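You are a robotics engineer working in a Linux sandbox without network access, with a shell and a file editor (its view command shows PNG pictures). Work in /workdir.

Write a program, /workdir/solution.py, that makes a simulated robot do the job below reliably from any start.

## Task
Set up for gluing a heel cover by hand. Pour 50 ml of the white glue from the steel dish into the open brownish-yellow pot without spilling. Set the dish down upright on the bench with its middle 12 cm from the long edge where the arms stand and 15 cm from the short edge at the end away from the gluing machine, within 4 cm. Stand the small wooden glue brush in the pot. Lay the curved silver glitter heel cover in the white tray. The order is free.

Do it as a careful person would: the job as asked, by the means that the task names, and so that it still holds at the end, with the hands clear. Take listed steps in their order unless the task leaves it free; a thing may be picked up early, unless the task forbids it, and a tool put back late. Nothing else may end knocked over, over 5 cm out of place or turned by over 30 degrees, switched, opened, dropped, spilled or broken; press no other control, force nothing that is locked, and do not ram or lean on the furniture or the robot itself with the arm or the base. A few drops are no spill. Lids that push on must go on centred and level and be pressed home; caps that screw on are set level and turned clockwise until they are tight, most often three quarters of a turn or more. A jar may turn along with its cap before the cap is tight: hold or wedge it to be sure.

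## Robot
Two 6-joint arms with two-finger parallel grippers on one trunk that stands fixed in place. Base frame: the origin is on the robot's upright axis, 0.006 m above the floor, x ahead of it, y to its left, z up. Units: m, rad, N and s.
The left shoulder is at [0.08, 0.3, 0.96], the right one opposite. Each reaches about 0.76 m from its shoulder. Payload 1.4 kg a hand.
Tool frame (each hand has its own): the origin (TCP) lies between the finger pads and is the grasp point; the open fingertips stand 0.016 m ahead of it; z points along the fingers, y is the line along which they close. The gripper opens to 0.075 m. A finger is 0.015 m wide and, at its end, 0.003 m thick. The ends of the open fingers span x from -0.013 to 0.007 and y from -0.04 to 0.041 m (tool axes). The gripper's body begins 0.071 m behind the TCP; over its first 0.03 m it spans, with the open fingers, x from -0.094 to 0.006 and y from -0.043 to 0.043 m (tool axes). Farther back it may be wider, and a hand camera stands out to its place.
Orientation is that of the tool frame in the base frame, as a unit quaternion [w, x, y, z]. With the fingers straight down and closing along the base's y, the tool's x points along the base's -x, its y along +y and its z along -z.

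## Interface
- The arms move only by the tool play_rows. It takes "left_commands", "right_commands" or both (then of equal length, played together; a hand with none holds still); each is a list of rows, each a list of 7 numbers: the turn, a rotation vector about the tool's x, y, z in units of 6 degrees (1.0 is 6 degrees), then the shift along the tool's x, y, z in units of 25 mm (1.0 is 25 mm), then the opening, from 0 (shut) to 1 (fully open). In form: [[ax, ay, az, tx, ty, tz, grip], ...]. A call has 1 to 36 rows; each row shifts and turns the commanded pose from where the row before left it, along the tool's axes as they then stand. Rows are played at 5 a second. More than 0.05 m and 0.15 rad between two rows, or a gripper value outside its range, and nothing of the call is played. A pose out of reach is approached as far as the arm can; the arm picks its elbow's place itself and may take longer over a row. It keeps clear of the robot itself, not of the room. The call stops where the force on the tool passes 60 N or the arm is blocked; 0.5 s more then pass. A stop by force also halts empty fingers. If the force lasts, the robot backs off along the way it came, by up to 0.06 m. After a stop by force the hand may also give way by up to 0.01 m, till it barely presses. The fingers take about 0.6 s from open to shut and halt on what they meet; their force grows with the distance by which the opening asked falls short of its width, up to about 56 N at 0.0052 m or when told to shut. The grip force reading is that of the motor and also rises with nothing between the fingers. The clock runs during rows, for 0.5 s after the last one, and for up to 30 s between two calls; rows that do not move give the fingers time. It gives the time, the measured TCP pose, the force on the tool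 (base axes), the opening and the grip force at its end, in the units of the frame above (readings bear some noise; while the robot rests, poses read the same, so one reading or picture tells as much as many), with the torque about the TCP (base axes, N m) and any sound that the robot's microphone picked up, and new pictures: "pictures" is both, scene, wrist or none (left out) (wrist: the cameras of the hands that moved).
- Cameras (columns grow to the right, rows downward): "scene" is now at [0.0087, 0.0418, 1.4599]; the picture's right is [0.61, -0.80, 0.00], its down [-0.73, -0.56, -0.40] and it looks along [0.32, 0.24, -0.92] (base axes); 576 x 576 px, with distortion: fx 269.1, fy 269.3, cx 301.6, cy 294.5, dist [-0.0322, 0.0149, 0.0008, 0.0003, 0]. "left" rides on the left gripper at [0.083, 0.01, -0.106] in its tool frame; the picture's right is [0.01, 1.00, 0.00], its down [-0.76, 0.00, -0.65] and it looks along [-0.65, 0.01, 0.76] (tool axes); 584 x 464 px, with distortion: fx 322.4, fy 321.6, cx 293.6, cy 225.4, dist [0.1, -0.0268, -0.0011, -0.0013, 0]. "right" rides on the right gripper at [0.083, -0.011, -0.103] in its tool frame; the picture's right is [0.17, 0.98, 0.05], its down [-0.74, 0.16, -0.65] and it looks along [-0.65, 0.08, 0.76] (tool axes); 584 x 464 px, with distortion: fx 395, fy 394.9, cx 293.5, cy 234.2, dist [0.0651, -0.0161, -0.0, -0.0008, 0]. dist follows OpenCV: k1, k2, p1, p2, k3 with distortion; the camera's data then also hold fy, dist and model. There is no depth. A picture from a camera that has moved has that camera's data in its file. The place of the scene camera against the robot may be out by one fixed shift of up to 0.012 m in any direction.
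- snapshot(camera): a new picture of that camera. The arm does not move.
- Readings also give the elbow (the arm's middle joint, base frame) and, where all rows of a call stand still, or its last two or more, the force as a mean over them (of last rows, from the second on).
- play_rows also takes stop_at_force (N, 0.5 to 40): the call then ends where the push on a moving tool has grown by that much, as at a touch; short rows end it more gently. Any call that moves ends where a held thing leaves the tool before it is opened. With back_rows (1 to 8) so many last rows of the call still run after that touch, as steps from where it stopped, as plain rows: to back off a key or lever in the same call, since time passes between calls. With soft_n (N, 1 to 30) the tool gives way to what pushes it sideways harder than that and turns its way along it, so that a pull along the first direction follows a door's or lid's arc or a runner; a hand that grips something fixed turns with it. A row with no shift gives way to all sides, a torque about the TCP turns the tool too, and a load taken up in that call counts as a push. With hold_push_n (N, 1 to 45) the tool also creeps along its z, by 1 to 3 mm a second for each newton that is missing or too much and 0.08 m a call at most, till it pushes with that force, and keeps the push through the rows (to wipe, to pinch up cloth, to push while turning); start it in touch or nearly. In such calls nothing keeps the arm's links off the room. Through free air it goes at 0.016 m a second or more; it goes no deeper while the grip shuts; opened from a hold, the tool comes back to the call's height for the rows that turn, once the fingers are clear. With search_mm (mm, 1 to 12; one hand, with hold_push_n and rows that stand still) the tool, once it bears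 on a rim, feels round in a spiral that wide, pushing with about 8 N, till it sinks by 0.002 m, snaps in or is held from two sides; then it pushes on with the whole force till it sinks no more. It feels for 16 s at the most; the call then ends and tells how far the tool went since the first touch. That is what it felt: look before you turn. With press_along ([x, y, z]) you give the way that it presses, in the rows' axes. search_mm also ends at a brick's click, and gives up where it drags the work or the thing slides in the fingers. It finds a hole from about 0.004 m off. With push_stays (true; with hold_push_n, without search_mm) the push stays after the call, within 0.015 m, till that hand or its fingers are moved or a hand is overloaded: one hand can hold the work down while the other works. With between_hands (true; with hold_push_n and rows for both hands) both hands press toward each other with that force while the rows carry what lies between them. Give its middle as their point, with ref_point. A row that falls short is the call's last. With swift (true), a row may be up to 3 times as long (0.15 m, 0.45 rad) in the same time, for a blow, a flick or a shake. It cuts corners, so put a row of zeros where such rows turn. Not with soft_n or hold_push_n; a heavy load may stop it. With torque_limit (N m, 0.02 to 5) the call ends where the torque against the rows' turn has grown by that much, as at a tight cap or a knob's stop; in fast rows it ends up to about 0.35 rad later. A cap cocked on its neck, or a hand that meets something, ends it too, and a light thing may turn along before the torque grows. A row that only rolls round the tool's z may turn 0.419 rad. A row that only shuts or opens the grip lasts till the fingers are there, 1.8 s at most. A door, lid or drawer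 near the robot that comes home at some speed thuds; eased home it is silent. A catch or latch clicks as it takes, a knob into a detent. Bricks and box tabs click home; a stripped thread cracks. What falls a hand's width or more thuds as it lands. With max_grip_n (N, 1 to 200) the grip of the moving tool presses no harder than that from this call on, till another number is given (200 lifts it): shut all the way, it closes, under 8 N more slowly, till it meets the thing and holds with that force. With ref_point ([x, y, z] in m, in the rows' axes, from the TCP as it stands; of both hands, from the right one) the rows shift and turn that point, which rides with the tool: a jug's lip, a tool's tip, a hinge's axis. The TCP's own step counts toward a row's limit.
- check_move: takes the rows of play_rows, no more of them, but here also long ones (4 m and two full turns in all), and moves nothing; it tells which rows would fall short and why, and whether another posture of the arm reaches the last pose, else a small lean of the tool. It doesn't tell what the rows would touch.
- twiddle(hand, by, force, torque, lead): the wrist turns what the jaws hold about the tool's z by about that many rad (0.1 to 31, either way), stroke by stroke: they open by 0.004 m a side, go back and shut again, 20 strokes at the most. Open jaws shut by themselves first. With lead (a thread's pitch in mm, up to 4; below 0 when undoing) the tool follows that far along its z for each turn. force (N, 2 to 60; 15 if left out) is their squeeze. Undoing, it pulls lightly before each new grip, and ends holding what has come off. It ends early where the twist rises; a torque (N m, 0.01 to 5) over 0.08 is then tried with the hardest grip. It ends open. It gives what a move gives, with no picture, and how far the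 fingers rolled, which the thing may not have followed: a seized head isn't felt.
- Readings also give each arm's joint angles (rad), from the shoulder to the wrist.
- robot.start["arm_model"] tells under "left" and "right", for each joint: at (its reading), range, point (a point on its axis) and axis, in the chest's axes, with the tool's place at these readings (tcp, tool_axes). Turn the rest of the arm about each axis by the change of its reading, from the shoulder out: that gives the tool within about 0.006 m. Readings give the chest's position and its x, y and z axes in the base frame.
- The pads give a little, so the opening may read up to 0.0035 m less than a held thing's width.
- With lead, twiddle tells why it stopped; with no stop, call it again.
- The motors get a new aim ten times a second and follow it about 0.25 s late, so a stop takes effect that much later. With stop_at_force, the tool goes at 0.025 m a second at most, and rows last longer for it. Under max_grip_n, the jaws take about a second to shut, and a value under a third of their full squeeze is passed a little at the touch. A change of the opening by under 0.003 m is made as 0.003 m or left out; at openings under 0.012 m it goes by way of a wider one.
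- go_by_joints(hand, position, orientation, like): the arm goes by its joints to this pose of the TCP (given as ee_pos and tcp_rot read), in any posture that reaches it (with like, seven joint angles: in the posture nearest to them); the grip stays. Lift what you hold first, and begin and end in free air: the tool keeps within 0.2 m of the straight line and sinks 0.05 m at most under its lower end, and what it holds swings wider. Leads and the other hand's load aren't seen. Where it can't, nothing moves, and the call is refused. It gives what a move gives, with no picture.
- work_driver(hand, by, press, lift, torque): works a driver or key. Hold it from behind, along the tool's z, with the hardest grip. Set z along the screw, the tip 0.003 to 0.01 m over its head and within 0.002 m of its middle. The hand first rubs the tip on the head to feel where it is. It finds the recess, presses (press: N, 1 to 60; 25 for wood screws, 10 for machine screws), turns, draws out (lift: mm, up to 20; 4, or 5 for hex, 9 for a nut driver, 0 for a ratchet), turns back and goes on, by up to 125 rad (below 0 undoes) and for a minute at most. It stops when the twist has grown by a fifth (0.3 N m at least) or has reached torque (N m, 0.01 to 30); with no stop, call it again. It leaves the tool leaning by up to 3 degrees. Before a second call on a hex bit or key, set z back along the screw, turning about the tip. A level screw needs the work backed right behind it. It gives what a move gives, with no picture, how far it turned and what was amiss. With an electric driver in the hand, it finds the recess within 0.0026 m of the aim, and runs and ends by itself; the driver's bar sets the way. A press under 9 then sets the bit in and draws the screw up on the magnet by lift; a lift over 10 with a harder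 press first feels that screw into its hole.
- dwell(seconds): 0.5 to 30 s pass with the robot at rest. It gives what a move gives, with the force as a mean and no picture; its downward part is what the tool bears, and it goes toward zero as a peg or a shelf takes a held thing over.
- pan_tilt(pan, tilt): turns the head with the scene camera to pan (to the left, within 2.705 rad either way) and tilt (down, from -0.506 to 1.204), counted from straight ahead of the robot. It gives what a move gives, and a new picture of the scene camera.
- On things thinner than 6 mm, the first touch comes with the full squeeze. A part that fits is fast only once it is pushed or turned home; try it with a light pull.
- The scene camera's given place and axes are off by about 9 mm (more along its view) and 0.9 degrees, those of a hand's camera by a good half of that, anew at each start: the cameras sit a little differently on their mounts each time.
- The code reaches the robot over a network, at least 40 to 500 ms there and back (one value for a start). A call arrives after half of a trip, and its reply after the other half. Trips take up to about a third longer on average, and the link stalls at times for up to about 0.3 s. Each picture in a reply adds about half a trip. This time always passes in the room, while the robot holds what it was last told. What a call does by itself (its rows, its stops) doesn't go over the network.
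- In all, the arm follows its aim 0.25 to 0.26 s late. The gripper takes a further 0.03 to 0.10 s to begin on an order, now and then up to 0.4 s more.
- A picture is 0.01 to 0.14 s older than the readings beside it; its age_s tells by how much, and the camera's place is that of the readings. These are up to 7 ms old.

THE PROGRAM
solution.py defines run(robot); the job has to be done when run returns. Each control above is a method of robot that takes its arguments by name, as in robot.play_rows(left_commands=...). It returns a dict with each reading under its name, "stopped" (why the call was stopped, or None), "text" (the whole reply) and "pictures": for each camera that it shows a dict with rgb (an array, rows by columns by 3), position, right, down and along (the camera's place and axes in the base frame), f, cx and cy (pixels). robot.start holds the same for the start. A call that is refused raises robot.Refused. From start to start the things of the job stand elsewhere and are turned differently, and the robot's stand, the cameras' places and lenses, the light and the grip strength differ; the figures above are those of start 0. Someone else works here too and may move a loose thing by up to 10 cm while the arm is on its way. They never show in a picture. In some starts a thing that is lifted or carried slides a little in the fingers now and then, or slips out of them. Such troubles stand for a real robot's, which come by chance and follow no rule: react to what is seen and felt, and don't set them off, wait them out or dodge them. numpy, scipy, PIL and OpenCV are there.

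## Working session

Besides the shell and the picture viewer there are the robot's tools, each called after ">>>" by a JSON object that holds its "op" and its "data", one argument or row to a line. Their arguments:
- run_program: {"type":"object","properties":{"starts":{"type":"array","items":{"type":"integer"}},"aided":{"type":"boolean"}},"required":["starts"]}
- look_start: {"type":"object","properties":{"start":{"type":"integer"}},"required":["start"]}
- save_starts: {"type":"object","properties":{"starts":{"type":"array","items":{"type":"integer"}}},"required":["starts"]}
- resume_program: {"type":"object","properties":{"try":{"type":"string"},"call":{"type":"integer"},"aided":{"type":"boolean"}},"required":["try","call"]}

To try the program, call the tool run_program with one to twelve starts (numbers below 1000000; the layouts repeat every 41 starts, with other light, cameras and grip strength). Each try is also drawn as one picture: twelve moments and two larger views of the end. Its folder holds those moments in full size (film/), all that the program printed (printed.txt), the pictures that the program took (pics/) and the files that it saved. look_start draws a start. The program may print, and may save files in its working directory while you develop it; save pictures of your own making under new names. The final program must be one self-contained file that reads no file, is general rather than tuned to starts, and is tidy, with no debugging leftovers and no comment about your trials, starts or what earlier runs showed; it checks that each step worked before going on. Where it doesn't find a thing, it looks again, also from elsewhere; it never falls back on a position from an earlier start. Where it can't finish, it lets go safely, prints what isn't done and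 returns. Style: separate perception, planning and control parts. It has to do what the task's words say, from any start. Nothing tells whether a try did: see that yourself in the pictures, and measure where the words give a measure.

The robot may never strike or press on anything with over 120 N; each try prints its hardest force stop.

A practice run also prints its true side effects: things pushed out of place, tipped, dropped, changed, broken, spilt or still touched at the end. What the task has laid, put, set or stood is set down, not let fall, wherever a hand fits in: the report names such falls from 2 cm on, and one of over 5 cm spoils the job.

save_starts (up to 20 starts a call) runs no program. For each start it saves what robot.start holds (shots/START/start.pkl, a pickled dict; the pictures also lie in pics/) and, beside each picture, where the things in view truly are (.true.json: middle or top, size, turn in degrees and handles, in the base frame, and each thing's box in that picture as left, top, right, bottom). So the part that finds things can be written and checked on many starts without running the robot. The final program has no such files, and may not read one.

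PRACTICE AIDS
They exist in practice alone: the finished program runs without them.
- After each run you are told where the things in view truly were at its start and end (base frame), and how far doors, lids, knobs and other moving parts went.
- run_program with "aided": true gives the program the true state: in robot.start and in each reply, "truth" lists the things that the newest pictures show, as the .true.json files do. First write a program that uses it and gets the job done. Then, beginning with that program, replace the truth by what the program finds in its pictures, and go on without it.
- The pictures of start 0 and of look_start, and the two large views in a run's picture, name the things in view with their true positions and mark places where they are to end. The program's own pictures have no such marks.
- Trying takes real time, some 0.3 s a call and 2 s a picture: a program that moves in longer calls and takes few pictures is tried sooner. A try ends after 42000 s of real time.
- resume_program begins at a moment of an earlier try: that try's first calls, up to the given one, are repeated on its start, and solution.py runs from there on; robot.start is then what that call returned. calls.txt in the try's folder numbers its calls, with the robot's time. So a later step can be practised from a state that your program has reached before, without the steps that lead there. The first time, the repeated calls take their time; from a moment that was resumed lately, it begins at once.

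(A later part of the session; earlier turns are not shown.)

```bash
cd /workdir && cat src/90_job.py | head -420
```

```text
def required(plan, what):
    if plan is None:
        raise Trouble(f"no way to {what}")
    return plan


class Step:
    """A part of the job.  `do` begins by looking, so that it can be tried again after any mishap."""

    words = ""
    tries = 6

    def __init__(self, work):
        self.work, self.arm = work, work.hand

    def do(self):
        raise NotImplementedError

    def put_back(self):
        raise NotImplementedError

    def attempt(self):
        """Do the step, and return what kept it from being done, if anything did."""
        for _ in range(self.tries):
            try:
                return self.do()
            except Exception as error:      # whatever went wrong, the hand has to be freed safely
                trouble = error
                self.recover()
            if self.arm.holds:
                break
        return trouble

    def recover(self):
        """Put down what the hand still holds, and take it clear."""
        for _ in range(2):
            with suppress(Trouble):
                if self.arm.holds:
                    self.put_back()
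                self.arm.load = NO_LOAD
                self.withdraw()

    def withdraw(self):
        arm = self.arm
        rise = self.work.bench.z + 0.12 - arm.goal.p[2]
        if rise > 0.01:
            arm.follow(lifted(arm.model, self.work.room(arm, BRUSH), arm.goal, rise) or arm.goal.raised(0.03))


class LayCover(Step):
    words = "laying the heel cover in the tray"

    def do(self):
        work = self.work
        arm = self.arm = self.choose_arm()
        if self.lies_in_tray():
            return
        work.inspect(arm, COVER)
        plan = required(self.plan(arm), "take the cover to the tray")
        self.pick_up(plan)
        self.let_down(*self.bring_over_tray(plan))
        if not self.lies_in_tray():
            raise Trouble("the cover doesn't show in the tray")

    def plan(self, arm):
        work = self.work
        return plan_cover(arm.model, work.room(arm, partner_rests=True), work.places[COVER], work.places[TRAY])

    def choose_arm(self):
        work = self.work
        plans = {arm: self.plan(arm) for arm in (work.hand, work.other)}
        best = cheapest([plan and (plan.cost + 0.3 * (arm is not self.arm), arm) for arm, plan in plans.items()])
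        arm = best[1] if best else self.arm
        if arm is work.other and not arm.model.offset.any():
            work.inspect(work.hand, POT)
            work.rest(work.hand)
            work.watch_pot()
        work.rest(work.partner(arm))
        return arm

    def lies_in_tray(self):
        view = self.work.inspect(self.arm, TRAY)
        return cover_share(view, self.work.places[TRAY], self.work.bench.scale) > 0.1

    def pick_up(self, plan):
        work, arm = self.work, self.arm
        arm.grip = FOLD_OPENING
        arm.travel(work.room(arm), plan.grasp.raised(0.045))
        above = lifted(arm.model, work.room(arm), plan.grasp, FOLD_LIFT)
        grasp = work.land_at(arm, COVER, plan.grasp)
        self.origin = grasp, above
        arm.press_evenly(FOLD_PRESS)
        arm.set_grip(0.0, step=0.01)
        arm.follow(grasp.raised(0.02), above, speed=0.08)
        if not arm.holds:
            raise Trouble("the cover slides away under the fingers")
        arm.load = FOLD_LOAD

    def bring_over_tray(self, plan):
        """Hold the cover over the tray; return the pose for letting go and one clear above it."""
        work, arm = self.work, self.arm
        confirmed = False
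        for _ in range(4):
            tray, room = work.places[TRAY], work.room(arm)
            release = required(plan_laying(arm.model, room, tray, plan.flip, plan.pitch), "reach into the tray")[1]
            above = lifted(arm.model, room, release, FOLD_LIFT)
            arm.travel(room, above)
            try:
                return work.home_in(arm, TRAY, release, lambda pose: pose.shifted(0.7 * (above.p - release.p))), above
            except Moved:
                if confirmed:       # the cover merely hides too much of it
                    work.places[TRAY] = tray
                    return release, above
            arm.follow(above)
            work.inspect(arm, TRAY)
            confirmed = apart(tray.p, work.places[TRAY].p) < 0.015
        raise Trouble("the tray keeps moving")

    def let_down(self, release, above):
        arm = self.arm
        if not arm.holds:
            raise Trouble("the cover has slipped out of the fingers")
        arm.touch_down(release, 0.015)
        arm.follow(arm.goal.raised(0.006))
        arm.set_grip(FOLD_OPENING + 0.004, step=0.022)
        arm.load = NO_LOAD
        arm.follow(above, speed=0.08)

    def put_back(self):
        self.withdraw()
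        self.arm.travel(self.work.room(self.arm), self.origin[1])
        self.let_down(*self.origin)


class DishStep(Step):
    """What the steps with the dish have in common."""

    def room(self):
        return self.work.room(self.arm, DISH)

    def pick_up(self, plan_use):
        work, arm = self.work, self.arm
        grasp = required(plan_dish(arm.model, self.room(), work.places[DISH], plan_use), "handle the dish")[1]
        arm.grip = WALL_OPENING
        arm.travel(work.room(arm), backed_off(grasp, 0.07))
        grasp = work.home_in(arm, DISH, grasp, lambda pose: backed_off(pose, 0.055), lambda pose: backed_off(pose, 0.03))
        arm.follow(grasp, speed=0.04)
        arm.settle(0.0015)
        self.in_hand = work.places[DISH].carried(arm.pose.inverse())
        arm.set_grip(0.0, step=0.007)
        arm.follow(grasp.raised(0.025), speed=0.04)
        arm.settle(0.005)
        self.check_hold()

    def measure_hold(self):
        """See how the dish sits in the fingers."""
        tool = self.arm.pose
        if not self.arm.holds:
            raise Trouble("the dish is not in the hand")
        dish = VesselFinder(self.arm.look()).find_held(self.in_hand.carried(tool), tool.to_world(WALL_POINT), tool.R[:, 1])
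        self.in_hand = dish.carried(tool.inverse())

    def check_hold(self):
        self.measure_hold()
        if hold_depth(self.in_hand) < LEAST_HOLD:
            raise Trouble("the dish has slid in the fingers")

    def carry(self, end, check=None):
        """Lift the dish and take it level to a pose, with a check before it goes on its way."""
        path = level_carry(self.arm.model, self.room(), self.in_hand, self.arm.goal, end)
        self.arm.follow(path[0], speed=0.06, spin=0.35)
        if check:
            check()
        self.arm.follow(path[1:], end, speed=0.07, spin=0.35)

    def set_down(self, spot):
        work, arm = self.work, self.arm

        def release():
            return required(plan_set_down(arm.model, self.room(), self.in_hand, arm.goal, spot), "set the dish down")[1]

        if apart(arm.goal.p, release().p) > 0.015:
            self.carry(release().raised(0.035))
        self.measure_hold()
        arm.touch_down(release(), 0.035)
        work.places[DISH] = self.in_hand.carried(arm.pose).but(axis=UP)
        arm.set_grip(WALL_OPENING, step=0.01)
        arm.follow(backed_off(arm.pose, 0.045), speed=0.05)
        self.withdraw()

    def put_back(self):
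        here = self.in_hand.carried(self.arm.goal).p
        for spot in sorted((self.work.bench.goal, self.work.places[DISH].foot), key=lambda spot: apart(spot, here)):
            with suppress(Trouble):
                if self.arm.holds:
                    self.set_down(spot)


class PourGlue(DishStep):
    """The dish is its own measure: its tilt sets how much stays in it, its level tells how much has left."""

    words = "pouring 50 ml of glue into the pot"
    poured = 0.0        # ml in the pot
    total = None        # ml in the dish and the pot together
    tipped = False      # since the dish's level was last read

    def do(self):
        self.take_stock()
        if self.poured < POUR_ML - POUR_SHORT:
            self.work.inspect(self.arm, POT)
            self.pour_from(self.work.places[DISH], self.total - POUR_ML)
            self.take_stock()
        if not -POUR_SHORT <= self.poured - POUR_ML <= 2 * POUR_SHORT:
            raise Trouble(f"about {self.poured:.0f} ml are in the pot")

    def take_stock(self):
        """Read the level in the standing dish."""
        self.work.rest(self.work.other)
        self.work.inspect(self.arm, DISH)
        content = self.work.places[DISH].content()
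        if self.tipped:
            drop = self.total - content
            self.poured = drop + np.clip(self.poured - drop, -4, 4) / 2
        self.total, self.tipped = content + self.poured, False

    def pour_from(self, dish, keep):
        """Take up the dish, pour till so many ml are left in it, and set it down."""
        work, arm = self.work, self.arm
        work.watch_pot()
        eye, most = work.other.model.camera(work.other.pose).p, tilt_keeping(dish, keep - 5)
        self.pot, self.tilt, self.tilt_lag = work.places[POT], 0.0, 0.0

        def plan(in_hand):
            return plan_pour(arm.model, self.room(), in_hand, self.pot, most, eye)

        self.pick_up(plan)
        self.pour = required(plan(self.in_hand), "pour from the dish")
        self.carry(pour_pose(self.in_hand, self.pour, self.pot, 0.0), self.check_hold)
        arm.settle()
        self.check_hold()
        try:
            self.meter(dish, keep)
        except Trouble:
            if arm.holds:
                self.tip(0.0, spin=0.4, wait=1.0)
            raise
        self.set_down(work.bench.goal)

    def meter(self, dish, keep):
        full, start = self.aim(reach=0.045), self.poured
        if full is None:
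            raise Trouble("the dish doesn't show beside the pot")
        for _ in range(3):
            missing = POUR_ML - self.poured
            self.arm.follow(pour_pose(self.in_hand, self.pour, self.pot, 0.0), speed=0.04)
            self.tip(tilt_keeping(dish, keep + missing + 25), spin=0.15)
            self.arm.settle()
            self.aim()
            self.tipped = True
            for spare in [ml for ml in (32, 18, 7) if ml < missing - 5] + [0]:
                opening = self.arm.opening
                self.tip(tilt_keeping(dish, keep + spare) + self.tilt_lag, spin=0.06, wait=1.0 if spare else 4.0)
                self.poured = POUR_ML - spare
                if opening - self.arm.opening > 0.0006:
                    self.check_hold()
                self.aim()
            self.tip(0.0, spin=0.3, wait=2.0)
            left = self.aim()
            if not (left and left.level and full.level):
                return
            self.in_hand = self.in_hand.but(level=left.level)
            self.poured = (POUR_ML + 2 * (start + full.content() - left.content())) / 3
            if self.poured > POUR_ML - 0.7 * POUR_SHORT:
                return
            keep -= POUR_ML - self.poured

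    def tip(self, tilt, spin, wait=0.0):
        tilts, self.tilt = np.linspace(self.tilt, tilt, 10)[1:], tilt
        self.arm.follow([pour_pose(self.in_hand, self.pour, self.pot, angle) for angle in tilts],
                        speed=0.04, spin=spin, wait=wait)

    def aim(self, reach=0.02):
        """See the dish and the pot in one picture and aim off by the arm's error; return the dish as seen."""
        pot, dish = self.work.places[POT], self.in_hand.carried(self.arm.pose)
        expected = dish.shifted(pot.p - self.pot.p)
        finder = VesselFinder(self.work.check_pot(expected.hull(0.006)))
        seen = not self.tilt and finder.find_filled(expected, reach) or finder.find(expected.but(level=None), reach)
        if seen and (seen.support < 0.7 or np.linalg.norm(seen.p - expected.p) > 1.4 * reach):
            seen = None
        if seen:
            self.pot = pot.shifted(dish.p - seen.p)
        self.tilt_lag = np.clip(self.tilt - angle_between(dish.axis + (seen or dish).axis, UP), -0.08, 0.08)
        return seen


class PlaceDish(DishStep):
    words = "setting the dish down by the bench's corner"

    def do(self):
        self.work.rest(self.work.other)
        if not self.stands_at_goal():
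            self.pick_up(lambda in_hand: (0.0,))
            self.set_down(self.work.bench.goal)
            if not self.stands_at_goal():
                raise Trouble("the dish stands too far from its place")

    def stands_at_goal(self):
        self.work.inspect(self.arm, DISH)
        return apart(self.work.places[DISH].p, self.work.bench.goal) < 0.03


class StandBrush(Step):
    words = "standing the brush in the pot"

    def do(self):
        work = self.work
        work.rest(work.other)
        before = self.look_into_pot()
        self.fetch()
        self.stand()
        work.rest(work.other)
        if changed_share(before, self.look_into_pot()) < 0.02:
            del work.places[BRUSH]
            raise Trouble("the brush doesn't show in the pot")

    def look_into_pot(self):
        return VesselFinder(self.work.inspect(self.arm, POT)).opening(self.work.places[POT])

    def fetch(self):
        work, arm = self.work, self.arm
        for _ in range(3):
            work.inspect(arm, BRUSH)
            plan = required(plan_brush(arm.model, work.room(arm, BRUSH), work.places[BRUSH], work.places[POT]),
                            "take the brush to the pot")
            self.pick_up(plan.grasp)
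            if plan.stopover is None:
                return
            self.lay_down(plan.stopover)
        raise Trouble("no hold on the brush lets it be stood up")

    def pick_up(self, planned):
        work, arm = self.work, self.arm
        arm.grip = BRUSH_OPENING
        arm.travel(work.room(arm), planned.raised(0.04))
        above = lifted(arm.model, work.room(arm, BRUSH), planned, BRUSH_LIFT)
        grasp = work.land_at(arm, BRUSH, planned)
        along = work.places[BRUSH].R[:, 0]      # across it, the fingers centre the brush themselves
        self.origin = grasp.shifted(along * (along @ (arm.pose.p - grasp.p)))
        self.in_hand = self.origin.inverse() @ work.places[BRUSH]
        arm.set_grip(0.0, step=0.013)
        if not 0.003 < arm.opening < 0.014:
            arm.set_grip(BRUSH_OPENING)
            raise Trouble("the fingers missed the brush")
        del work.places[BRUSH]
        arm.load = brush_load(self.in_hand, work.bench.scale)
        arm.follow(above, speed=0.08)

    def lay_down(self, release):
        work, arm = self.work, self.arm
        arm.travel(work.room(arm), release.raised(0.04))
        arm.touch_down(release, 0.025)
        work.places[BRUSH], arm.load = arm.pose @ self.in_hand, NO_LOAD
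        arm.set_grip(BRUSH_OPENING, step=0.013)
        self.withdraw()

    def bring_over_pot(self):
        """Hold the brush upright over the pot, as seen from just beside; return the pose for letting go."""
        work, arm = self.work, self.arm
        for _ in range(4):
            pot, room = work.places[POT], work.room(arm)
            release = required(plan_standing(arm.model, room, pot, self.in_hand), "stand the brush up")[1]
            arm.travel(room, plan_glance(arm.model, room, over_rim(release, pot), arm.load))
            arm.settle(0.003)
            if not work.sight(arm, POT):
                work.inspect(arm, POT)
            if apart(pot.p, work.places[POT].p) < 0.015:
                release = release.shifted(work.places[POT].p - pot.p)
                arm.travel(work.room(arm), over_rim(release, pot))
                return release
        raise Trouble("the pot keeps moving")

    def stand(self):
        work, arm = self.work, self.arm
        doubted = None
        for _ in range(3):
            release, pot = self.bring_over_pot(), work.places[POT]
            arm.settle(0.003)
            arm.follow(release.raised(0.03), speed=0.06)
            seen = VesselFinder(arm.look()).find(pot, 0.015)
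            if seen and apart(seen.p, pot.p) < 0.015 or doubted and apart(doubted.p, pot.p) < 0.01:
                return self.let_go(release)
            doubted = pot
            arm.follow(over_rim(release, pot), speed=0.06)
        raise Trouble("the pot keeps moving")

    def let_go(self, release):
        arm = self.arm
        if not arm.holds:
            raise Trouble("the brush has slipped out of the fingers")
        arm.touch_down(release, 0.002)
        arm.set_grip(BRUSH_OPENING, step=0.009)
        arm.load = NO_LOAD
        arm.follow(release.shifted(UP * 0.025 - release.R[:, 2] * 0.04), speed=0.06)
        self.work.places[BRUSH] = release @ self.in_hand

    def put_back(self):
        arm, pot = self.arm, self.work.places[POT]
        rise = pot.centre[2] + BRUSH_LENGTH - arm.goal.p[2]
        if rise > 0 and apart(arm.goal.p, pot.p) < 0.06:
            arm.follow(arm.goal.raised(rise), speed=0.05)
        self.lay_down(self.origin)


def run(robot):
    work = Workplace(robot)
    try:
        work.survey(THINGS)
        work.calibrate()
    except Trouble as trouble:
        print(f"Nothing is done: {trouble}.")
```

```bash
cd /workdir && tail -12 src/90_job.py; cat src/30_flat.py src/40_kin.py
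```

```text
        work.survey(THINGS)
        work.calibrate()
    except Trouble as trouble:
        print(f"Nothing is done: {trouble}.")
        return
    for step in (LayCover(work), PourGlue(work), PlaceDish(work), StandBrush(work)):
        trouble = "a hand is not free" if work.hand.holds or work.other.holds else step.attempt()
        print(f"Not done: {step.words}: {trouble}." if trouble else f"Done: {step.words}.")
    for arm in (work.other, work.hand):
        with suppress(Trouble):
            if not arm.holds:
                work.rest(arm)
# ---- things that lie flat ---------------------------------------------------
def mirrored(half, flip):
    """A closed outline from one half of it."""
    half = np.array(half, float) * 1e-3
    return tuple(map(tuple, np.vstack([half, half[::-1] * flip, half[:1]])))


def paleness(tone):
    return np.maximum(tone @ np.float32([0.3, -1.0, 1.0]), -0.05)


def yellowness(tone):
    return np.maximum(tone @ np.float32([0.3, 0.0, -1.0]), -0.05)


# Outlines run anticlockwise (mm).  The brush's head is toward +x, the cover's back toward +y.
Pattern = namedtuple("Pattern", "name outline height feature least")
COVER = Pattern("heel cover", mirrored(
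    [(0, -14.5), (20, -16.5), (40, -22), (73, -30), (79, -19), (80, -8), (60, 2), (40, 9), (20, 13),
     (0, 14.5)], [-1, 1]), 0.001, paleness, 0.55)
BRUSH = Pattern("brush", mirrored(
    [(-57.5, -3), (-30, -4.8), (0, -4.6), (13, -3.8), (14, -7.5), (31, -7.5), (57.5, -9.5)],
    [1, -1]), BRUSH_RADIUS, yellowness, 0.5)
TRAY = Pattern("tray", mirrored(
    [(-85, -38), (-82, -46), (-73, -50), (73, -50), (82, -46), (85, -38)], [1, -1]), TRAY_SIZE[2], paleness, 0.5)

Sighting = namedtuple("Sighting", "pose size score")


def along_outline(outline, spacing):
    """Evenly spaced points of an outline and its inward normals there."""
    run = np.r_[0, np.cumsum(np.linalg.norm(np.diff(outline, axis=0), axis=1))]
    marks = np.linspace(0, run[-1], int(run[-1] / spacing) + 2)
    points = np.c_[np.interp(marks, run, outline[:, 0]), np.interp(marks, run, outline[:, 1])]
    return (points[1:] + points[:-1]) / 2, unit(np.diff(points, axis=0)) @ [[0, 1], [-1, 0]]


class Chart:
    """A view redrawn from above, as if all that it shows lay in one level plane."""

    def __init__(self, view, frame, xs, ys, cell):
        self.frame, self.cell, self.corner = frame, cell, np.array([xs[0], ys[0]])
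        self.x, self.y = np.meshgrid(np.arange(*xs, cell), np.arange(*ys, cell))
        self.points = frame.to_world(np.stack([self.x, self.y, 0 * self.x], -1))
        pixels = view.project(self.points)
        self.shown = view.shows(pixels)
        self.tone = tones(sample(blur(view.rgb, 0.6), pixels))

    def slopes(self, feature, soft=0.15):
        """The feature's gradient, with all clear edges of about unit length."""
        smooth = blur(feature, 1.0)
        slope = np.stack([cv2.Sobel(smooth, -1, 1, 0), cv2.Sobel(smooth, -1, 0, 1)], -1)
        weight = morph(self.shown, cv2.MORPH_ERODE, 1) / (np.linalg.norm(slope, axis=-1) + soft)
        return (slope * weight[..., None]).astype(np.float32)

    def match(self, outline, slopes, angles, allowed, ample=0.7):
        """Where an outline, higher inside than outside, best follows the slopes.

        Its score suffers if less than an ample share of it shows.
        """
        points, normals = along_outline(outline, self.cell)
        half = int(np.linalg.norm(points, axis=1).max() / self.cell) + 1
        best = (-1.0,)
        for angle in angles:
            spin = turn_z(angle)[:2, :2].T
            columns, rows = (np.round(points @ spin / self.cell).astype(int) + half).T
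            kernel = np.zeros((2 * half + 1, 2 * half + 1, 2), np.float32)
            np.add.at(kernel, (rows, columns), normals @ spin)
            score = allowed * sum(cv2.filter2D(slopes[..., i], -1, kernel[..., i],
                                               borderType=cv2.BORDER_CONSTANT) for i in range(2))
            at = score.argmax()
            best = max(best, (score.flat[at], self.x.flat[at], self.y.flat[at], angle))

        def cells(x):
            return (points @ turn_z(x[2])[:2, :2].T * x[3] + x[:2] - self.corner) / self.cell

        def agreement(x):
            return (sample(slopes, cells(x)) * (normals @ turn_z(x[2])[:2, :2].T)).sum(1).mean()

        start = np.r_[best[1:], 1.0]
        steps = np.vstack([np.zeros(4), np.diag([self.cell, self.cell, 0.03, 0.03])])
        x = minimize(lambda x: 4 * (x[3] - 1) ** 2 - agreement(x), start, method="Nelder-Mead",
                     options=dict(initial_simplex=start + steps, xatol=2e-4, fatol=1e-3)).x
        shown = sample(self.shown.astype(np.float32), cells(x)).mean()
        return Sighting(self.frame @ Pose(np.r_[x[:2], 0], turn_z(x[2])), x[3],
                        agreement(x) / max(shown, ample))


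class Bench(namedtuple("Bench", "frame scale")):
    """The bench top.  Its frame is at the front corner away from the machine, y to the back."""

    @property
    def z(self):
        return self.frame.p[2]

    @property
    def strip(self):
        return STRIP_WIDTH * self.scale

    @property
    def goal(self):
        return self.frame.to_world([-GOAL_FROM_END, GOAL_FROM_FRONT, 0])

    def chart(self, view, height, near=None, reach=0.0):
        """A chart of the bare strip, or of a part of it, with tones taken against the wood's."""
        middle = self.frame.to_world([-0.5, 0.15, 0]) if near is None else near
        cell = np.clip(0.7 * np.linalg.norm(middle - view.pose.p) / view.lens[0, 0], 0.0015, 0.0025)
        x, y, _ = self.frame.to_local(middle)
        wide, deep = (0.6, 0.28) if near is None else (reach, reach)
        chart = Chart(view, self.frame.raised(height), (x - wide, x + wide), (y - deep, y + deep), cell)
        bare = chart.tone[chart.shown & (chart.y > 0) & (chart.y < self.strip) & (chart.x < 0)]
        if len(bare) < 500:
            return None
        warmth = bare[:, 1] - bare[:, 2]
        chart.tone -= np.median(bare[warmth >= np.percentile(warmth, 25)], axis=0)
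        return chart


def find_flat(view, bench, pattern, known=None):
    """A sighting of a flat thing on the bench, anywhere or not far from a known pose, or None."""
    chart = bench.chart(view, pattern.height * bench.scale, known and known.p, 0.22)
    if chart is None:
        return None
    chart.shown &= (chart.y > -0.06) & (chart.x < -0.005)
    outline, slopes = np.multiply(pattern.outline, bench.scale), chart.slopes(pattern.feature(chart.tone))
    yaw = bearing(bench.frame.R.T @ known.R[:, 0]) if known else 0.0
    half = 90 if pattern is TRAY else 180
    found = chart.match(outline, slopes, yaw + np.radians(np.arange(-half, half, 5)),
                        (chart.y > -0.015) & (chart.x < -0.04))
    if known:
        same = chart.match(outline, slopes, yaw + np.radians([-5, 0, 5]),
                           np.linalg.norm((chart.points - known.p) * FLAT, axis=-1) < 0.02, ample=0.4)
        found = max(same, found, key=lambda sighting: sighting.score)
        if found is same and same.score > 0.8 * pattern.least:
            return same
    return found if found.score > pattern.least else None


def cover_share(view, tray, scale):
    """The share of the tray's floor that has the cover's bluish glitter."""
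    span = np.outer(TRAY_SIZE[:2] / 2 - 0.017, [-scale, scale])
    chart = Chart(view, tray.raised((0.003 - TRAY_SIZE[2]) * scale), *span, 0.0015)
    blue = blur(chart.tone[..., 2] - chart.tone[..., 1], 1.0)[chart.shown]
    return (abs(blue - np.median(blue)) > 0.06).mean() if len(blue) else 0.0


def changed_share(before, after):
    """The share of a vessel's opening that looks unlike it did, narrow fringes aside."""
    change, inside = after[0] - before[0], before[1]
    change -= np.median(change[inside], axis=0)
    return morph(inside & (np.linalg.norm(change, axis=-1) > 0.25), cv2.MORPH_OPEN, 1).sum() / inside.sum()


def find_edge(chart, axis, around, span):
    """Where, near a guess, the colour changes along a whole straight line of the chart."""
    tone, shown = (a if axis == 0 else a.swapaxes(0, 1) for a in (chart.tone, chart.shown))
    across, along = (chart.x[0], chart.y[:, 0]) if axis == 0 else (chart.y[:, 0], chart.x[0])
    rows = (along > span[0]) & (along < span[1])
    smooth = cv2.blur(tone[rows], (1, 9)) * np.float32([0.5, 2, 2])
    step = np.linalg.norm(smooth[:, 4:] - smooth[:, :-4], axis=-1)
    step *= shown[rows, 4:] & shown[rows, :-4]
    strength = (step / (step + 0.15)).mean(0) * np.exp(-((across[2:-2] - around) / 0.03) ** 2)
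    peak = slice(max(strength.argmax() - 2, 0), strength.argmax() + 3)
    return np.average(across[2:-2][peak], weights=strength[peak] ** 4 + 1e-12)


def find_bench(view):
    """The bench, from the corner of its white mat and its own edges, or None."""
    chart = Chart(view, Pose(UP * BENCH_HEIGHT, np.eye(3)), (0.1, 1.5), (-0.8, 0.7), 0.005)
    usual, bright = np.percentile(chart.tone[chart.shown, 0], [40, 97])
    white = np.clip(((chart.tone[..., 0] - usual) / (bright - usual) - 0.3) * 2, 0, 1) * chart.shown
    middle = np.array([-0.2, 0.1])
    corner = np.array([(-0.6, 0.0), (0.0, 0.0), (0.0, 0.45)]) - middle
    mat = chart.match(corner, chart.slopes(white, 0.8), np.radians(np.arange(-135, 0, 1.5)),
                      blur(white, 12) > 0.15)
    if mat.score < 0.3:
        return None
    frame = mat.pose @ Pose(np.r_[-middle * mat.size - [0, STRIP_WIDTH], 0], np.eye(3))
    chart = Chart(view, frame, (-0.65, 0.1), (-0.1, 0.36), 0.002)
    front, back = (find_edge(chart, 1, y, (-0.6, -0.02)) for y in (0.0, STRIP_WIDTH))
    corner = frame.to_world([find_edge(chart, 0, 0.005, (0.02, 0.24)), front, 0])
    # A larger bench is also higher, so the strip's apparent width gives both.
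    eye = view.pose.p[2]
    size = (back - front) / STRIP_WIDTH / (eye - BENCH_HEIGHT)
    scale = size * eye / (1 + size * BENCH_HEIGHT)
    return Bench(Pose(view.at_height(corner, BENCH_HEIGHT * scale), frame.R), scale)


def find_vessel(view, bench, shape, near=None, reach=0.12):
    """A vessel that stands on the bench, found by its colour and then its outline, or None."""
    chart = bench.chart(view, shape.height * bench.scale * 0.6, near, reach + 0.05)
    if chart is None:
        return None
    if shape is POT:
        like = np.clip(-chart.tone[..., 2] / 0.8, 0, 1) * (chart.tone[..., 0] < 0.15) * chart.shown
    else:
        like = np.clip(paleness(chart.tone) / 0.25, 0, 1) * chart.shown
    inner, outer = (cv2.filter2D(like, -1, kernel / kernel.sum())
                    for kernel in (disc(shape.top * 0.95 / chart.cell), disc(shape.top * 1.5 / chart.cell)))
    score = (inner - outer) * ((chart.y > 0) & (chart.y < bench.strip + 0.05) & (chart.x < 0))
    finder, found = VesselFinder(view), []
    while score.max() > 0.1 and len(found) < 5:
        spot = chart.points.reshape(-1, 3)[score.argmax()]
        score[np.linalg.norm(chart.points - spot, axis=-1) < 0.06] = 0
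        guess = Vessel(shape, bench.scale, spot + UP * shape.height * bench.scale * 0.4,
                       level=0.022 if shape is DISH else None)
        vessel = finder.find_filled(guess, 0.025) if shape is DISH else finder.find(guess, 0.025)
        if vessel and abs(vessel.centre[2] - guess.centre[2]) > 0.12 * (view.pose.p[2] - bench.z):
            vessel = None
        if vessel and vessel.support > 0.85:
            return vessel
        found.append(vessel)
    return max((v for v in found if v and v.support > 0.68), key=lambda v: v.support, default=None)


# =============================================================================
# Planning
# =============================================================================
class Kinematics:
    """Closed-form kinematics of one arm.

    Its angles are: swing, shoulder, elbow, wrist pitch, wrist yaw and roll.
    """

    def __init__(self, model, chest):
        used = [0, 1, 3, 4, 5, 6]
        point = np.array(model["point"])[used] + chest
        axis = np.array(model["axis"])[used]
        tool = Pose(np.array(model["tcp"]) + chest, np.array(model["tool_axes"]).T)
        wrist = point[4] + axis[4] * ((point[5] - point[4]) @ axis[4])
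        self.base = np.r_[point[0, :2], point[1, 2]]
        self.lengths = [apart(point[0], point[1]), np.linalg.norm(point[2] - point[1]),
                        np.linalg.norm(point[3] - point[2]), np.linalg.norm(wrist - point[3])]
        self.wrist = tool.to_local(wrist)
        now = self.angles(tool)
        link = turn_z(now[0]) @ turn_y(now[1:4].sum())
        own_axes = [UP, link[:, 1], link[:, 1], link[:, 1], link[:, 0], tool.R[:, 2]]
        sign = np.sign((axis * own_axes).sum(1))
        room = np.array(model["range"])[used] - np.array(model["at"])[used, None]
        self.low, self.high = np.sort(now[:, None] + sign[:, None] * room, axis=1).T
        self.low[2] = 0.2       # the elbow stays bent

    def angles(self, tool):
        offset, upper, fore, link = self.lengths
        x, y, z = tool.p + tool.R @ self.wrist - self.base
        swing = math.atan2(y, x)
        axes = turn_z(-swing) @ tool.R
        pitch = math.atan2(axes[0, 2], axes[2, 2]) % (2 * math.pi)
        out, rise = math.hypot(x, y) - offset - link * math.sin(pitch), z - link * math.cos(pitch)
        cosine = (out * out + rise * rise - upper ** 2 - fore ** 2) / (2 * upper * fore)
        if abs(cosine) > 1:
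            return None
        elbow = math.acos(cosine)
        shoulder = math.atan2(out, rise) - math.atan2(fore * math.sin(elbow), upper + fore * cosine)
        return np.array([swing, shoulder, elbow, pitch - shoulder - elbow,
                         -math.asin(min(1.0, max(-1.0, axes[1, 2]))), math.atan2(axes[1, 0], axes[1, 1])])

    def joints(self, angles):
        """Where the shoulder, the elbow and the two wrist joints are."""
        slopes = np.r_[math.pi / 2, np.cumsum(angles[1:4])]
        out, rise = np.cumsum(self.lengths * np.sin(slopes)), np.cumsum(self.lengths * np.cos(slopes))
        return self.base + out[:, None] * heading(angles[0]) + rise[:, None] * UP

    def tool(self, angles):
        axes = turn_z(angles[0]) @ turn_y(angles[1:4].sum()) @ turn_x(angles[4]) @ turn_z(angles[5])
        return Pose(self.joints(angles)[-1] - axes @ self.wrist, axes)

    def slack(self, tool):
        """How far (rad) the joint nearest its end is from it; below 0 if out of reach."""
        angles = self.angles(tool)
        return -1.0 if angles is None else min((angles - self.low).min(), (self.high - angles).min())


class ArmModel:
    """An arm's reach and bulk, and what has been learnt about the errors of its readings."""

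    # Sections of a finger: z, x from, x to, thickness.
    FINGER = np.array([(0.016, -0.001, 0.007, 0.003), (-0.010, -0.016, 0.003, 0.012),
                       (-0.040, -0.042, -0.004, 0.028), (-0.071, -0.075, -0.011, 0.044)])

    def __init__(self, kinematics, camera):
        self.kinematics = kinematics
        self.mount = camera.pose            # the hand camera in the tool's frame, as given
        top = camera.rays([camera.lens[0, 2], 12])[0]
        self.sight_limit = math.atan2(-top[0], top[2])      # the picture's top, from the tool's z
        self.camera_shift = np.zeros(3)     # the error of that place
        self.droop = np.zeros(3)            # read against true orientation, in the arm's plane
        self.offset = np.zeros(3)           # true against read position

    def error(self, tool):
        swing = bearing(tool.to_world(self.kinematics.wrist) - self.kinematics.base)
        return turn(turn_z(swing) @ self.droop)

    def as_read(self, tool):
        return Pose(tool.p - self.offset, self.error(tool.shifted(-self.offset)) @ tool.R)

    def as_true(self, tool):
        return Pose(tool.p + self.offset, self.error(tool).T @ tool.R)

    def learn_upright(self, tool, seen_up):
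        """Correct the droop from how a plumb line appears with the tool at this pose."""
        swing = bearing(tool.to_world(self.kinematics.wrist) - self.kinematics.base)
        self.droop = self.droop + turn_z(-swing) @ turn_vector(turn_onto(UP, seen_up))

    def camera(self, tool):
        return tool @ self.mount.shifted(self.camera_shift)

    def slack(self, tool):
        return self.kinematics.slack(self.as_read(tool))

    def outward(self, point):
        return bearing(point - self.kinematics.base)

    def hand_hulls(self, opening, margin=0.002):
        """Convex parts that cover the fingers and the gripper's body (tool axes)."""
        hulls = [np.array(list(itertools.product((-0.094, 0.012), (-0.09, 0.09), (-0.064, -0.10))))]
        for side in (-1, 1):
            for pair in zip(self.FINGER, self.FINGER[1:]):
                hulls.append(np.array([(x, side * (opening / 2 + y), z + margin) for z, a, b, thick in pair
                                       for x in (a - margin, b + margin) for y in (-margin, thick + margin)]))
        return hulls

    def hand_balls(self, opening):
        """Balls (x, y, z, radius in tool axes) that cover the hand but for the fingers' ends."""
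        balls = [(-0.044, 0, -0.125, 0.036), (*(self.mount.p - self.mount.R[:, 2] * 0.01), 0.026),
                 (0.035, 0, -0.105, 0.018)]
        for side in (-1, 1):
            balls += [(-0.014, side * (opening / 2 + 0.008), -0.026, 0.014),
                      (-0.032, side * (opening / 2 + 0.018), -0.055, 0.023)]
            balls += [(x, side * 0.028, -0.087, 0.021) for x in (-0.078, -0.044, -0.010)]
        return np.array(balls)

    def balls(self, tool, opening):
        """Balls that cover the hand and the arm (base frame)."""
        hand = self.hand_balls(opening)
        hand[:, :3] = tool.to_world(hand[:, :3])
        angles = self.kinematics.angles(self.as_read(tool))
        if angles is None:
            return hand
        shoulder, elbow, pitch, wrist = self.kinematics.joints(angles)
        arm = np.vstack([np.linspace(shoulder, elbow, 6)[3:], np.linspace(elbow, pitch, 6)[1:], [wrist]])
        return np.vstack([hand, np.c_[arm, np.full(len(arm), 0.048)]])
```

```bash
cd /workdir && cat src/50_room.py src/70_arm.py
```

```text
# ---- the room and free moves ------------------------------------------------
TRUNK = np.array([(-0.1, -0.415, 0.85), (0.172, 0.415, 0.895)])      # the plate that bears the arms
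# Boxes in the bench's frame at scale 1: the top, then what stands on the mat, the machine, the shelves.
BENCH_BOXES = np.array([[(-1.5, 0.0, -0.8), (0.0, 1.0, 0.0)], [(-1.5, 0.23, 0.0), (0.0, 1.0, 0.025)],
                        [(-0.2, 0.27, 0.0), (0.0, 1.0, 0.045)], [(-1.5, 0.27, 0.0), (-0.55, 1.0, 0.09)],
                        [(-1.5, 0.45, 0.0), (0.0, 1.0, 0.13)], [(-0.3, 0.45, 0.0), (0.0, 1.0, 0.25)],
                        [(-1.5, 0.45, 0.0), (-1.15, 1.0, 0.40)], [(0.2, 0.0, -0.8), (0.8, 1.0, 0.8)]])
ARM_BERTH = 0.052       # the robot lets its arms come no closer
NO_LOAD = np.zeros((0, 4))


def box_distance(points, box):
    beyond = np.maximum(box[0] - points, points - box[1])
    return np.linalg.norm(np.maximum(beyond, 0), axis=-1) + np.minimum(beyond.max(-1), 0)


def as_balls(points, radius):
    return np.c_[points, np.broadcast_to(radius, len(points))]


def carried_balls(pose, balls):
    return np.c_[pose.to_world(balls[:, :3]), balls[:, 3]]


def ball_distance(points, balls):
    return (np.linalg.norm(points[:, None] - balls[:, :3], axis=2) - balls[:, 3]).min(1)


def share_in_sight(eye, points, balls):
    """The share of the points that no ball hides from the eye."""
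    rays, centres = unit(points - eye), balls[:, :3] - eye
    along = np.clip(rays @ centres.T, 0, np.linalg.norm(points - eye, axis=1)[:, None])
    return (np.linalg.norm(rays[:, None] * along[..., None] - centres, axis=2) > balls[:, 3]).all(1).mean()


def box_corners(box):
    return np.array(list(itertools.product(*np.transpose(box))))


def vessel_distance(points, vessel):
    """Distance to a vessel, taken as solid."""
    x, y, z = vessel.frame.to_local(points).T
    radius = vessel.radius + vessel.flare * np.clip(z, -vessel.height, 0)
    beyond = np.c_[np.hypot(x, y) - radius, np.maximum(z, -vessel.height - z)]
    return np.linalg.norm(np.maximum(beyond, 0), axis=1) + np.minimum(beyond.max(1), 0)


class Room:
    """What an arm has to keep clear of: the bench, the things on it and the other arm."""

    def __init__(self, bench, places, other_arm):
        self.bench, self.tray, self.other_arm = bench, places.get(TRAY), other_arm
        self.balls = other_arm + [0, 0, 0, ARM_BERTH]
        self.vessels = [place for place in places.values() if isinstance(place, Vessel)]
        if BRUSH in places:
            line = np.linspace(-0.45, 0.45, 7)[:, None] * [BRUSH_LENGTH, 0, 0]
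            self.balls = np.vstack([self.balls, as_balls(places[BRUSH].to_world(line), 0.007)])

    def clearance(self, balls):
        points = balls[:, :3]
        gaps = [box_distance(points, TRUNK), ball_distance(points, self.balls)]
        gaps += [vessel_distance(points, vessel) for vessel in self.vessels]
        if self.bench is None:
            gaps.append(points[:, 2] - BENCH_HEIGHT - 0.16)
        else:
            local = self.bench.frame.to_local(points)[:, None]
            gaps.append(box_distance(local, BENCH_BOXES.swapaxes(0, 1) * self.bench.scale).min(1))
        if self.tray is not None:
            local = self.tray.to_local(points)
            aside = box_distance(local[:, :2], np.outer([-0.5, 0.5], TRAY_SIZE[:2] * self.bench.scale))
            gaps.append(np.hypot(aside, np.maximum(local[:, 2], 0)))
        return (np.min(gaps, axis=0) - balls[:, 3]).min()


def straight(start, end):
    """Closely spaced poses on the straight way between two."""
    distance, angle = start.gap(end)
    count = int(max(distance / 0.02, angle / 0.12)) + 1
    return [start.toward(end, share) for share in np.linspace(0, 1, count + 1)]


def tip_balls(opening):
    return np.array([(0.0, side * (opening / 2 + 0.003), 0.006, 0.010) for side in (-1, 1)])


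def free_gap(model, room, tool, opening, load=NO_LOAD):
    """The clearance of the whole arm, with its fingertips and a load (balls in tool axes)."""
    ends = carried_balls(tool, np.vstack([tip_balls(opening), load]))
    return room.clearance(np.vstack([model.balls(tool, opening), ends]))


def plan_route(model, room, start, goal, opening, load):
    """A way through free air by the joints, arched over whatever is in between."""
    first, last = (model.kinematics.angles(model.as_read(pose)) for pose in (start, goal))
    if first is None or last is None:
        raise Trouble("a pose is out of reach")
    shares = np.linspace(0, 1, int(abs(last - first).max() / 0.08) + 6)
    ends = [min(free_gap(model, room, pose, opening, load) - 0.003, 0.03) for pose in (start, goal)]
    if ends[1] < -0.012:
        raise Trouble("something is in the arm's way")
    wanted = np.interp(shares, [0, 0.3, 0.7, 1], [ends[0], 0.03, 0.03, ends[1]])
    if start.gap(goal)[0] < 0.05:
        wanted = np.minimum(wanted, min(ends))
    routes = []
    for arch in np.arange(0, 0.65, 0.08):
        angles = first + shares[:, None] * (last - first)
        angles[:, 1] -= arch * abs(np.sin(np.pi * shares)) ** 0.6
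        poses = [model.as_true(model.kinematics.tool(a)) for a in angles]
        spare = min(free_gap(model, room, pose, opening, load) - least for pose, least in zip(poses, wanted))
        if spare >= 0:
            return poses[1:-1] + [goal]
        routes.append((spare, poses[1:-1] + [goal]))
    spare, poses = max(routes, key=lambda route: route[0])
    if spare < -0.02:
        raise Trouble("no clear way for the arm")
    return poses


def hand_axes(outward, pitch=0.0, roll=0.0):
    """Fingers down with the camera toward the shoulder, then leant outward and rolled."""
    return turn_z(outward) @ turn_y(-pitch) @ FINGERS_DOWN @ turn_z(roll)


def plan_rest(model):
    """Where an arm waits, high and out of the head camera's way."""
    swing, out = (0.4, 0.29) if model.kinematics.base[1] > 0 else (-0.95, 0.30)
    return Pose(model.kinematics.base + heading(swing) * out + UP * 0.06, hand_axes(swing, 0.15))


def plan_look(model, room, target, radius, distance, slope=radians(25), veer=0.0):
    """A pose whose camera shows a thing past the fingers.

    If it can, it looks from so far, so much off plumb, and veering so much from the arm's own direction.
    """
    outward, shares = model.outward(target) + veer, np.linspace(0.1, 0.7, 7)
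    body = target + box_corners([(-0.4, -0.4, -0.9), (0.4, 0.4, 0)]) * radius
    options = itertools.product((0, 0.15, 0.3, 0.6), np.arange(-1, 6) * 0.08, *[np.arange(-7, 9) * math.pi / 8] * 2)
    for farther, flatter, aside, roll in sorted(options, key=lambda option: np.abs(option) @ [3, 4, 0.4, 0.15]):
        length = distance * (1 + farther)
        slant = max(radians(22), model.sight_limit + math.asin(radius / length))
        sight = hand_axes(outward + aside, slope + flatter, roll)
        eye, axes = target - sight[:, 2] * length, sight @ turn_y(slant)
        tool = Pose(eye - axes @ model.mount.p, axes)
        if model.slack(tool) > 0.12 and free_gap(model, room, tool, FULL_OPENING) > 0.03 \
                and (box_distance(eye + np.outer(shares, target - eye), TRUNK) > shares * radius).all() \
                and share_in_sight(eye, body, room.other_arm) > 0.7:
            return tool
    raise Trouble("no pose to look from")


# =============================================================================
# Control
# =============================================================================
ROW_TIME, ROW_TURN, ROW_SHIFT, MOST_ROWS = 0.2, radians(6), 0.025, 36
BEARING_LAG = 0.012     # friction alone doesn't hold a hand so far above its command


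class Link:
    """The robot's controls, with the latest readings kept."""

    def __init__(self, robot):
        self.robot, self.readings = robot, dict(robot.start)

    def call(self, control, **arguments):
        try:
            reply = getattr(self.robot, control)(**arguments)
        except self.robot.Refused as refusal:
            raise Trouble(f"the robot refused {control}: {refusal}") from refusal
        self.readings.update(reply)
        return reply


def paced(poses, speed, spin):
    """One pose a row along a path, easing in and out of the given top speeds."""
    gaps = [a.gap(b) for a, b in zip(poses, poses[1:])]
    times = np.r_[0, np.cumsum([max(distance / speed, angle / spin, 1e-6) for distance, angle in gaps])]
    count = math.ceil(times[-1] / ROW_TIME + 1.0)
    pace = np.minimum(np.minimum(np.arange(count), np.arange(count)[::-1]) * 0.5 + 0.5, 1.0)
    places = np.interp(np.cumsum(pace) / pace.sum() * times[-1], times, np.arange(len(poses)))
    legs = np.minimum(places.astype(int), len(poses) - 2)
    return [poses[leg].toward(poses[leg + 1], place - leg) for leg, place in zip(legs, places)]


class Arm:
    """Moves one arm through true poses and reads its sensors."""

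    def __init__(self, link, side):
        self.link, self.side = link, side
        start = link.readings
        self.aim = self.read_pose           # the commanded pose
        self.trim = np.zeros(3)             # added to commands, against friction and sag
        self.grip = self.opening            # the commanded opening
        self.load = NO_LOAD                 # balls (tool axes) round what hangs from the fingers
        camera = View(start["pictures"].get(side) or link.call("snapshot", camera=side)["pictures"][side])
        camera.pose = self.aim.inverse() @ camera.pose
        self.model = ArmModel(Kinematics(start["arm_model"][side], np.array(start["chest position"])), camera)
        self.camera_shifts = []

    def reading(self, name):
        return self.link.readings[f"{self.side}_{name}"]

    @property
    def read_pose(self):
        return Pose(np.array(self.reading("ee_pos"), float),
                    Rotation.from_quat(np.roll(self.reading("tcp_rot"), -1)).as_matrix())

    @property
    def pose(self):
        return self.model.as_true(self.read_pose)

    @property
    def goal(self):
        """The true pose that was last asked for."""
        return self.model.as_true(self.aim).shifted(-self.trim)

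    @property
    def lag(self):
        """How far the hand stays above the commanded pose."""
        return self.read_pose.p[2] - self.aim.p[2]

    @property
    def opening(self):
        return self.reading("grip_width")

    @property
    def holds(self):
        """Whether the fingers are shut on something."""
        return self.grip == 0 and self.opening > 0.0012

    @property
    def balls(self):
        return self.model.balls(self.pose, self.opening)

    def play(self, aims):
        """Send one row for each commanded pose."""
        for first in range(0, len(aims), MOST_ROWS):
            rows = []
            for aim in aims[first:first + MOST_ROWS]:
                step, self.aim = self.aim.inverse() @ aim, aim
                rows.append(np.r_[turn_vector(step.R) / ROW_TURN, step.p / ROW_SHIFT,
                                  np.clip(self.grip / FULL_OPENING, 0, 1)].tolist())
            reply = self.link.call("play_rows", **{f"{self.side}_commands": rows})
            if reply["stopped"] or "out of reach" in reply["text"]:
                self.stay()
                raise Trouble(f"the {self.side} arm stopped: {reply['stopped'] or 'out of reach'}")

    def stay(self):
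        """Make the present pose the commanded one."""
        self.aim, self.trim = self.read_pose, np.zeros(3)
        with suppress(Trouble):
            self.link.call("go_by_joints", hand=self.side, position=self.reading("ee_pos"),
                           orientation=self.reading("tcp_rot"), like=self.reading("joint angles"))

    def follow(self, *paths, speed=0.1, spin=0.5, wait=0.0):
        """Go along paths (each a pose or a list of poses), slowing down between them."""
        paths = [[path] if isinstance(path, Pose) else path for path in paths]
        for share in (0.7, 0.5, 0.0):
            if min(self.model.slack(pose.shifted(self.trim)) for path in paths for pose in path) < 0.02:
                self.trim = self.trim * share
        aims = [self.aim]
        for path in paths:
            aims += paced([aims[-1]] + [self.model.as_read(pose.shifted(self.trim)) for pose in path], speed, spin)
        if min(map(self.model.kinematics.slack, aims[1:])) < min(self.model.kinematics.slack(self.aim), 0):
            raise Trouble(f"a move is out of the {self.side} arm's reach")
        self.play(aims[1:] + aims[-1:] * round(wait / ROW_TIME))

    def travel(self, room, goal):
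        """Go to a pose through free air."""
        route = plan_route(self.model, room, self.goal, goal, max(self.opening, self.grip), self.load)
        self.trim = np.zeros(3)
        self.follow(route, speed=0.22, spin=0.7)

    def settle(self, within=0.002):
        """Take up what friction and sag have left of the way to the goal."""
        goal = self.goal
        for _ in range(3):
            miss = goal.p - self.pose.p
            trims = [self.trim + share * miss for share in (0.85, 0.4)]
            trims = [t for t in trims if np.linalg.norm(t) < 0.045 and self.model.slack(goal.shifted(t)) > 0.02]
            if np.linalg.norm(miss) < within or not trims:
                return
            self.trim = trims[0]
            self.follow(goal, speed=0.05)

    def touch_down(self, pose, beyond):
        """Sink to a pose, and at most so far beyond it; return whether the hand has come to bear on something."""
        self.follow(pose.raised(0.016), speed=0.05)
        self.settle()
        while self.pose.p[2] > pose.p[2] - beyond:
            height = self.pose.p[2]
            step = np.clip(BEARING_LAG + 0.002 - self.lag, 0.005, min(0.012, height - pose.p[2] + beyond + 0.005))
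            self.follow(self.goal.raised(-step), speed=0.025)
            if self.lag > BEARING_LAG and height - self.pose.p[2] < 0.3 * step:
                self.trim = np.zeros(3)
                self.follow(Pose(self.pose.p - UP * 0.004, pose.R))
                return True
        return False

    def press_evenly(self, depth):
        """Press down, and lean sideways till both fingertips bear alike."""
        self.follow(self.goal.raised(-depth), speed=0.04)
        moments = []
        while len(moments) < 12 and (len(moments) < 3 or abs(np.mean(moments[-3:])) > 0.07):
            moments.append(self.pose.R[:, 0] @ self.reading("moment"))
            lean = turn(self.pose.R[:, 0] * np.clip(0.045 * moments[-1], -0.018, 0.018))
            self.follow(self.goal.turned(lean, self.goal.to_world(FOLD_POINT)))

    def set_grip(self, opening, step=FULL_OPENING):
        """Open or shut the fingers, in steps if it has to be gentle."""
        count = max(1, math.ceil(abs(opening - self.grip) / step))
        for self.grip in np.linspace(self.grip, opening, count + 1)[1:]:
            self.play([self.aim])
        self.play([self.aim])

    def look(self, calibrate=False):
        """A view from the hand's camera, at its true pose and with the hand masked."""
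        view = View(self.link.call("snapshot", camera=self.side)["pictures"][self.side])
        view.pose = self.pose @ self.model.mount
        if calibrate and self.opening > 0.045 and len(self.camera_shifts) < 5:
            shift = camera_offset(view, self.pose, self.opening)
            if shift is not None:
                self.camera_shifts.append(shift)
                self.model.camera_shift = np.median(self.camera_shifts, axis=0)
        view.pose = self.model.camera(self.pose)
        for hull in self.model.hand_hulls(self.opening):
            view.hide(self.pose.to_world(hull))
        view.hide_balls(carried_balls(self.pose, self.load))
        return view
```

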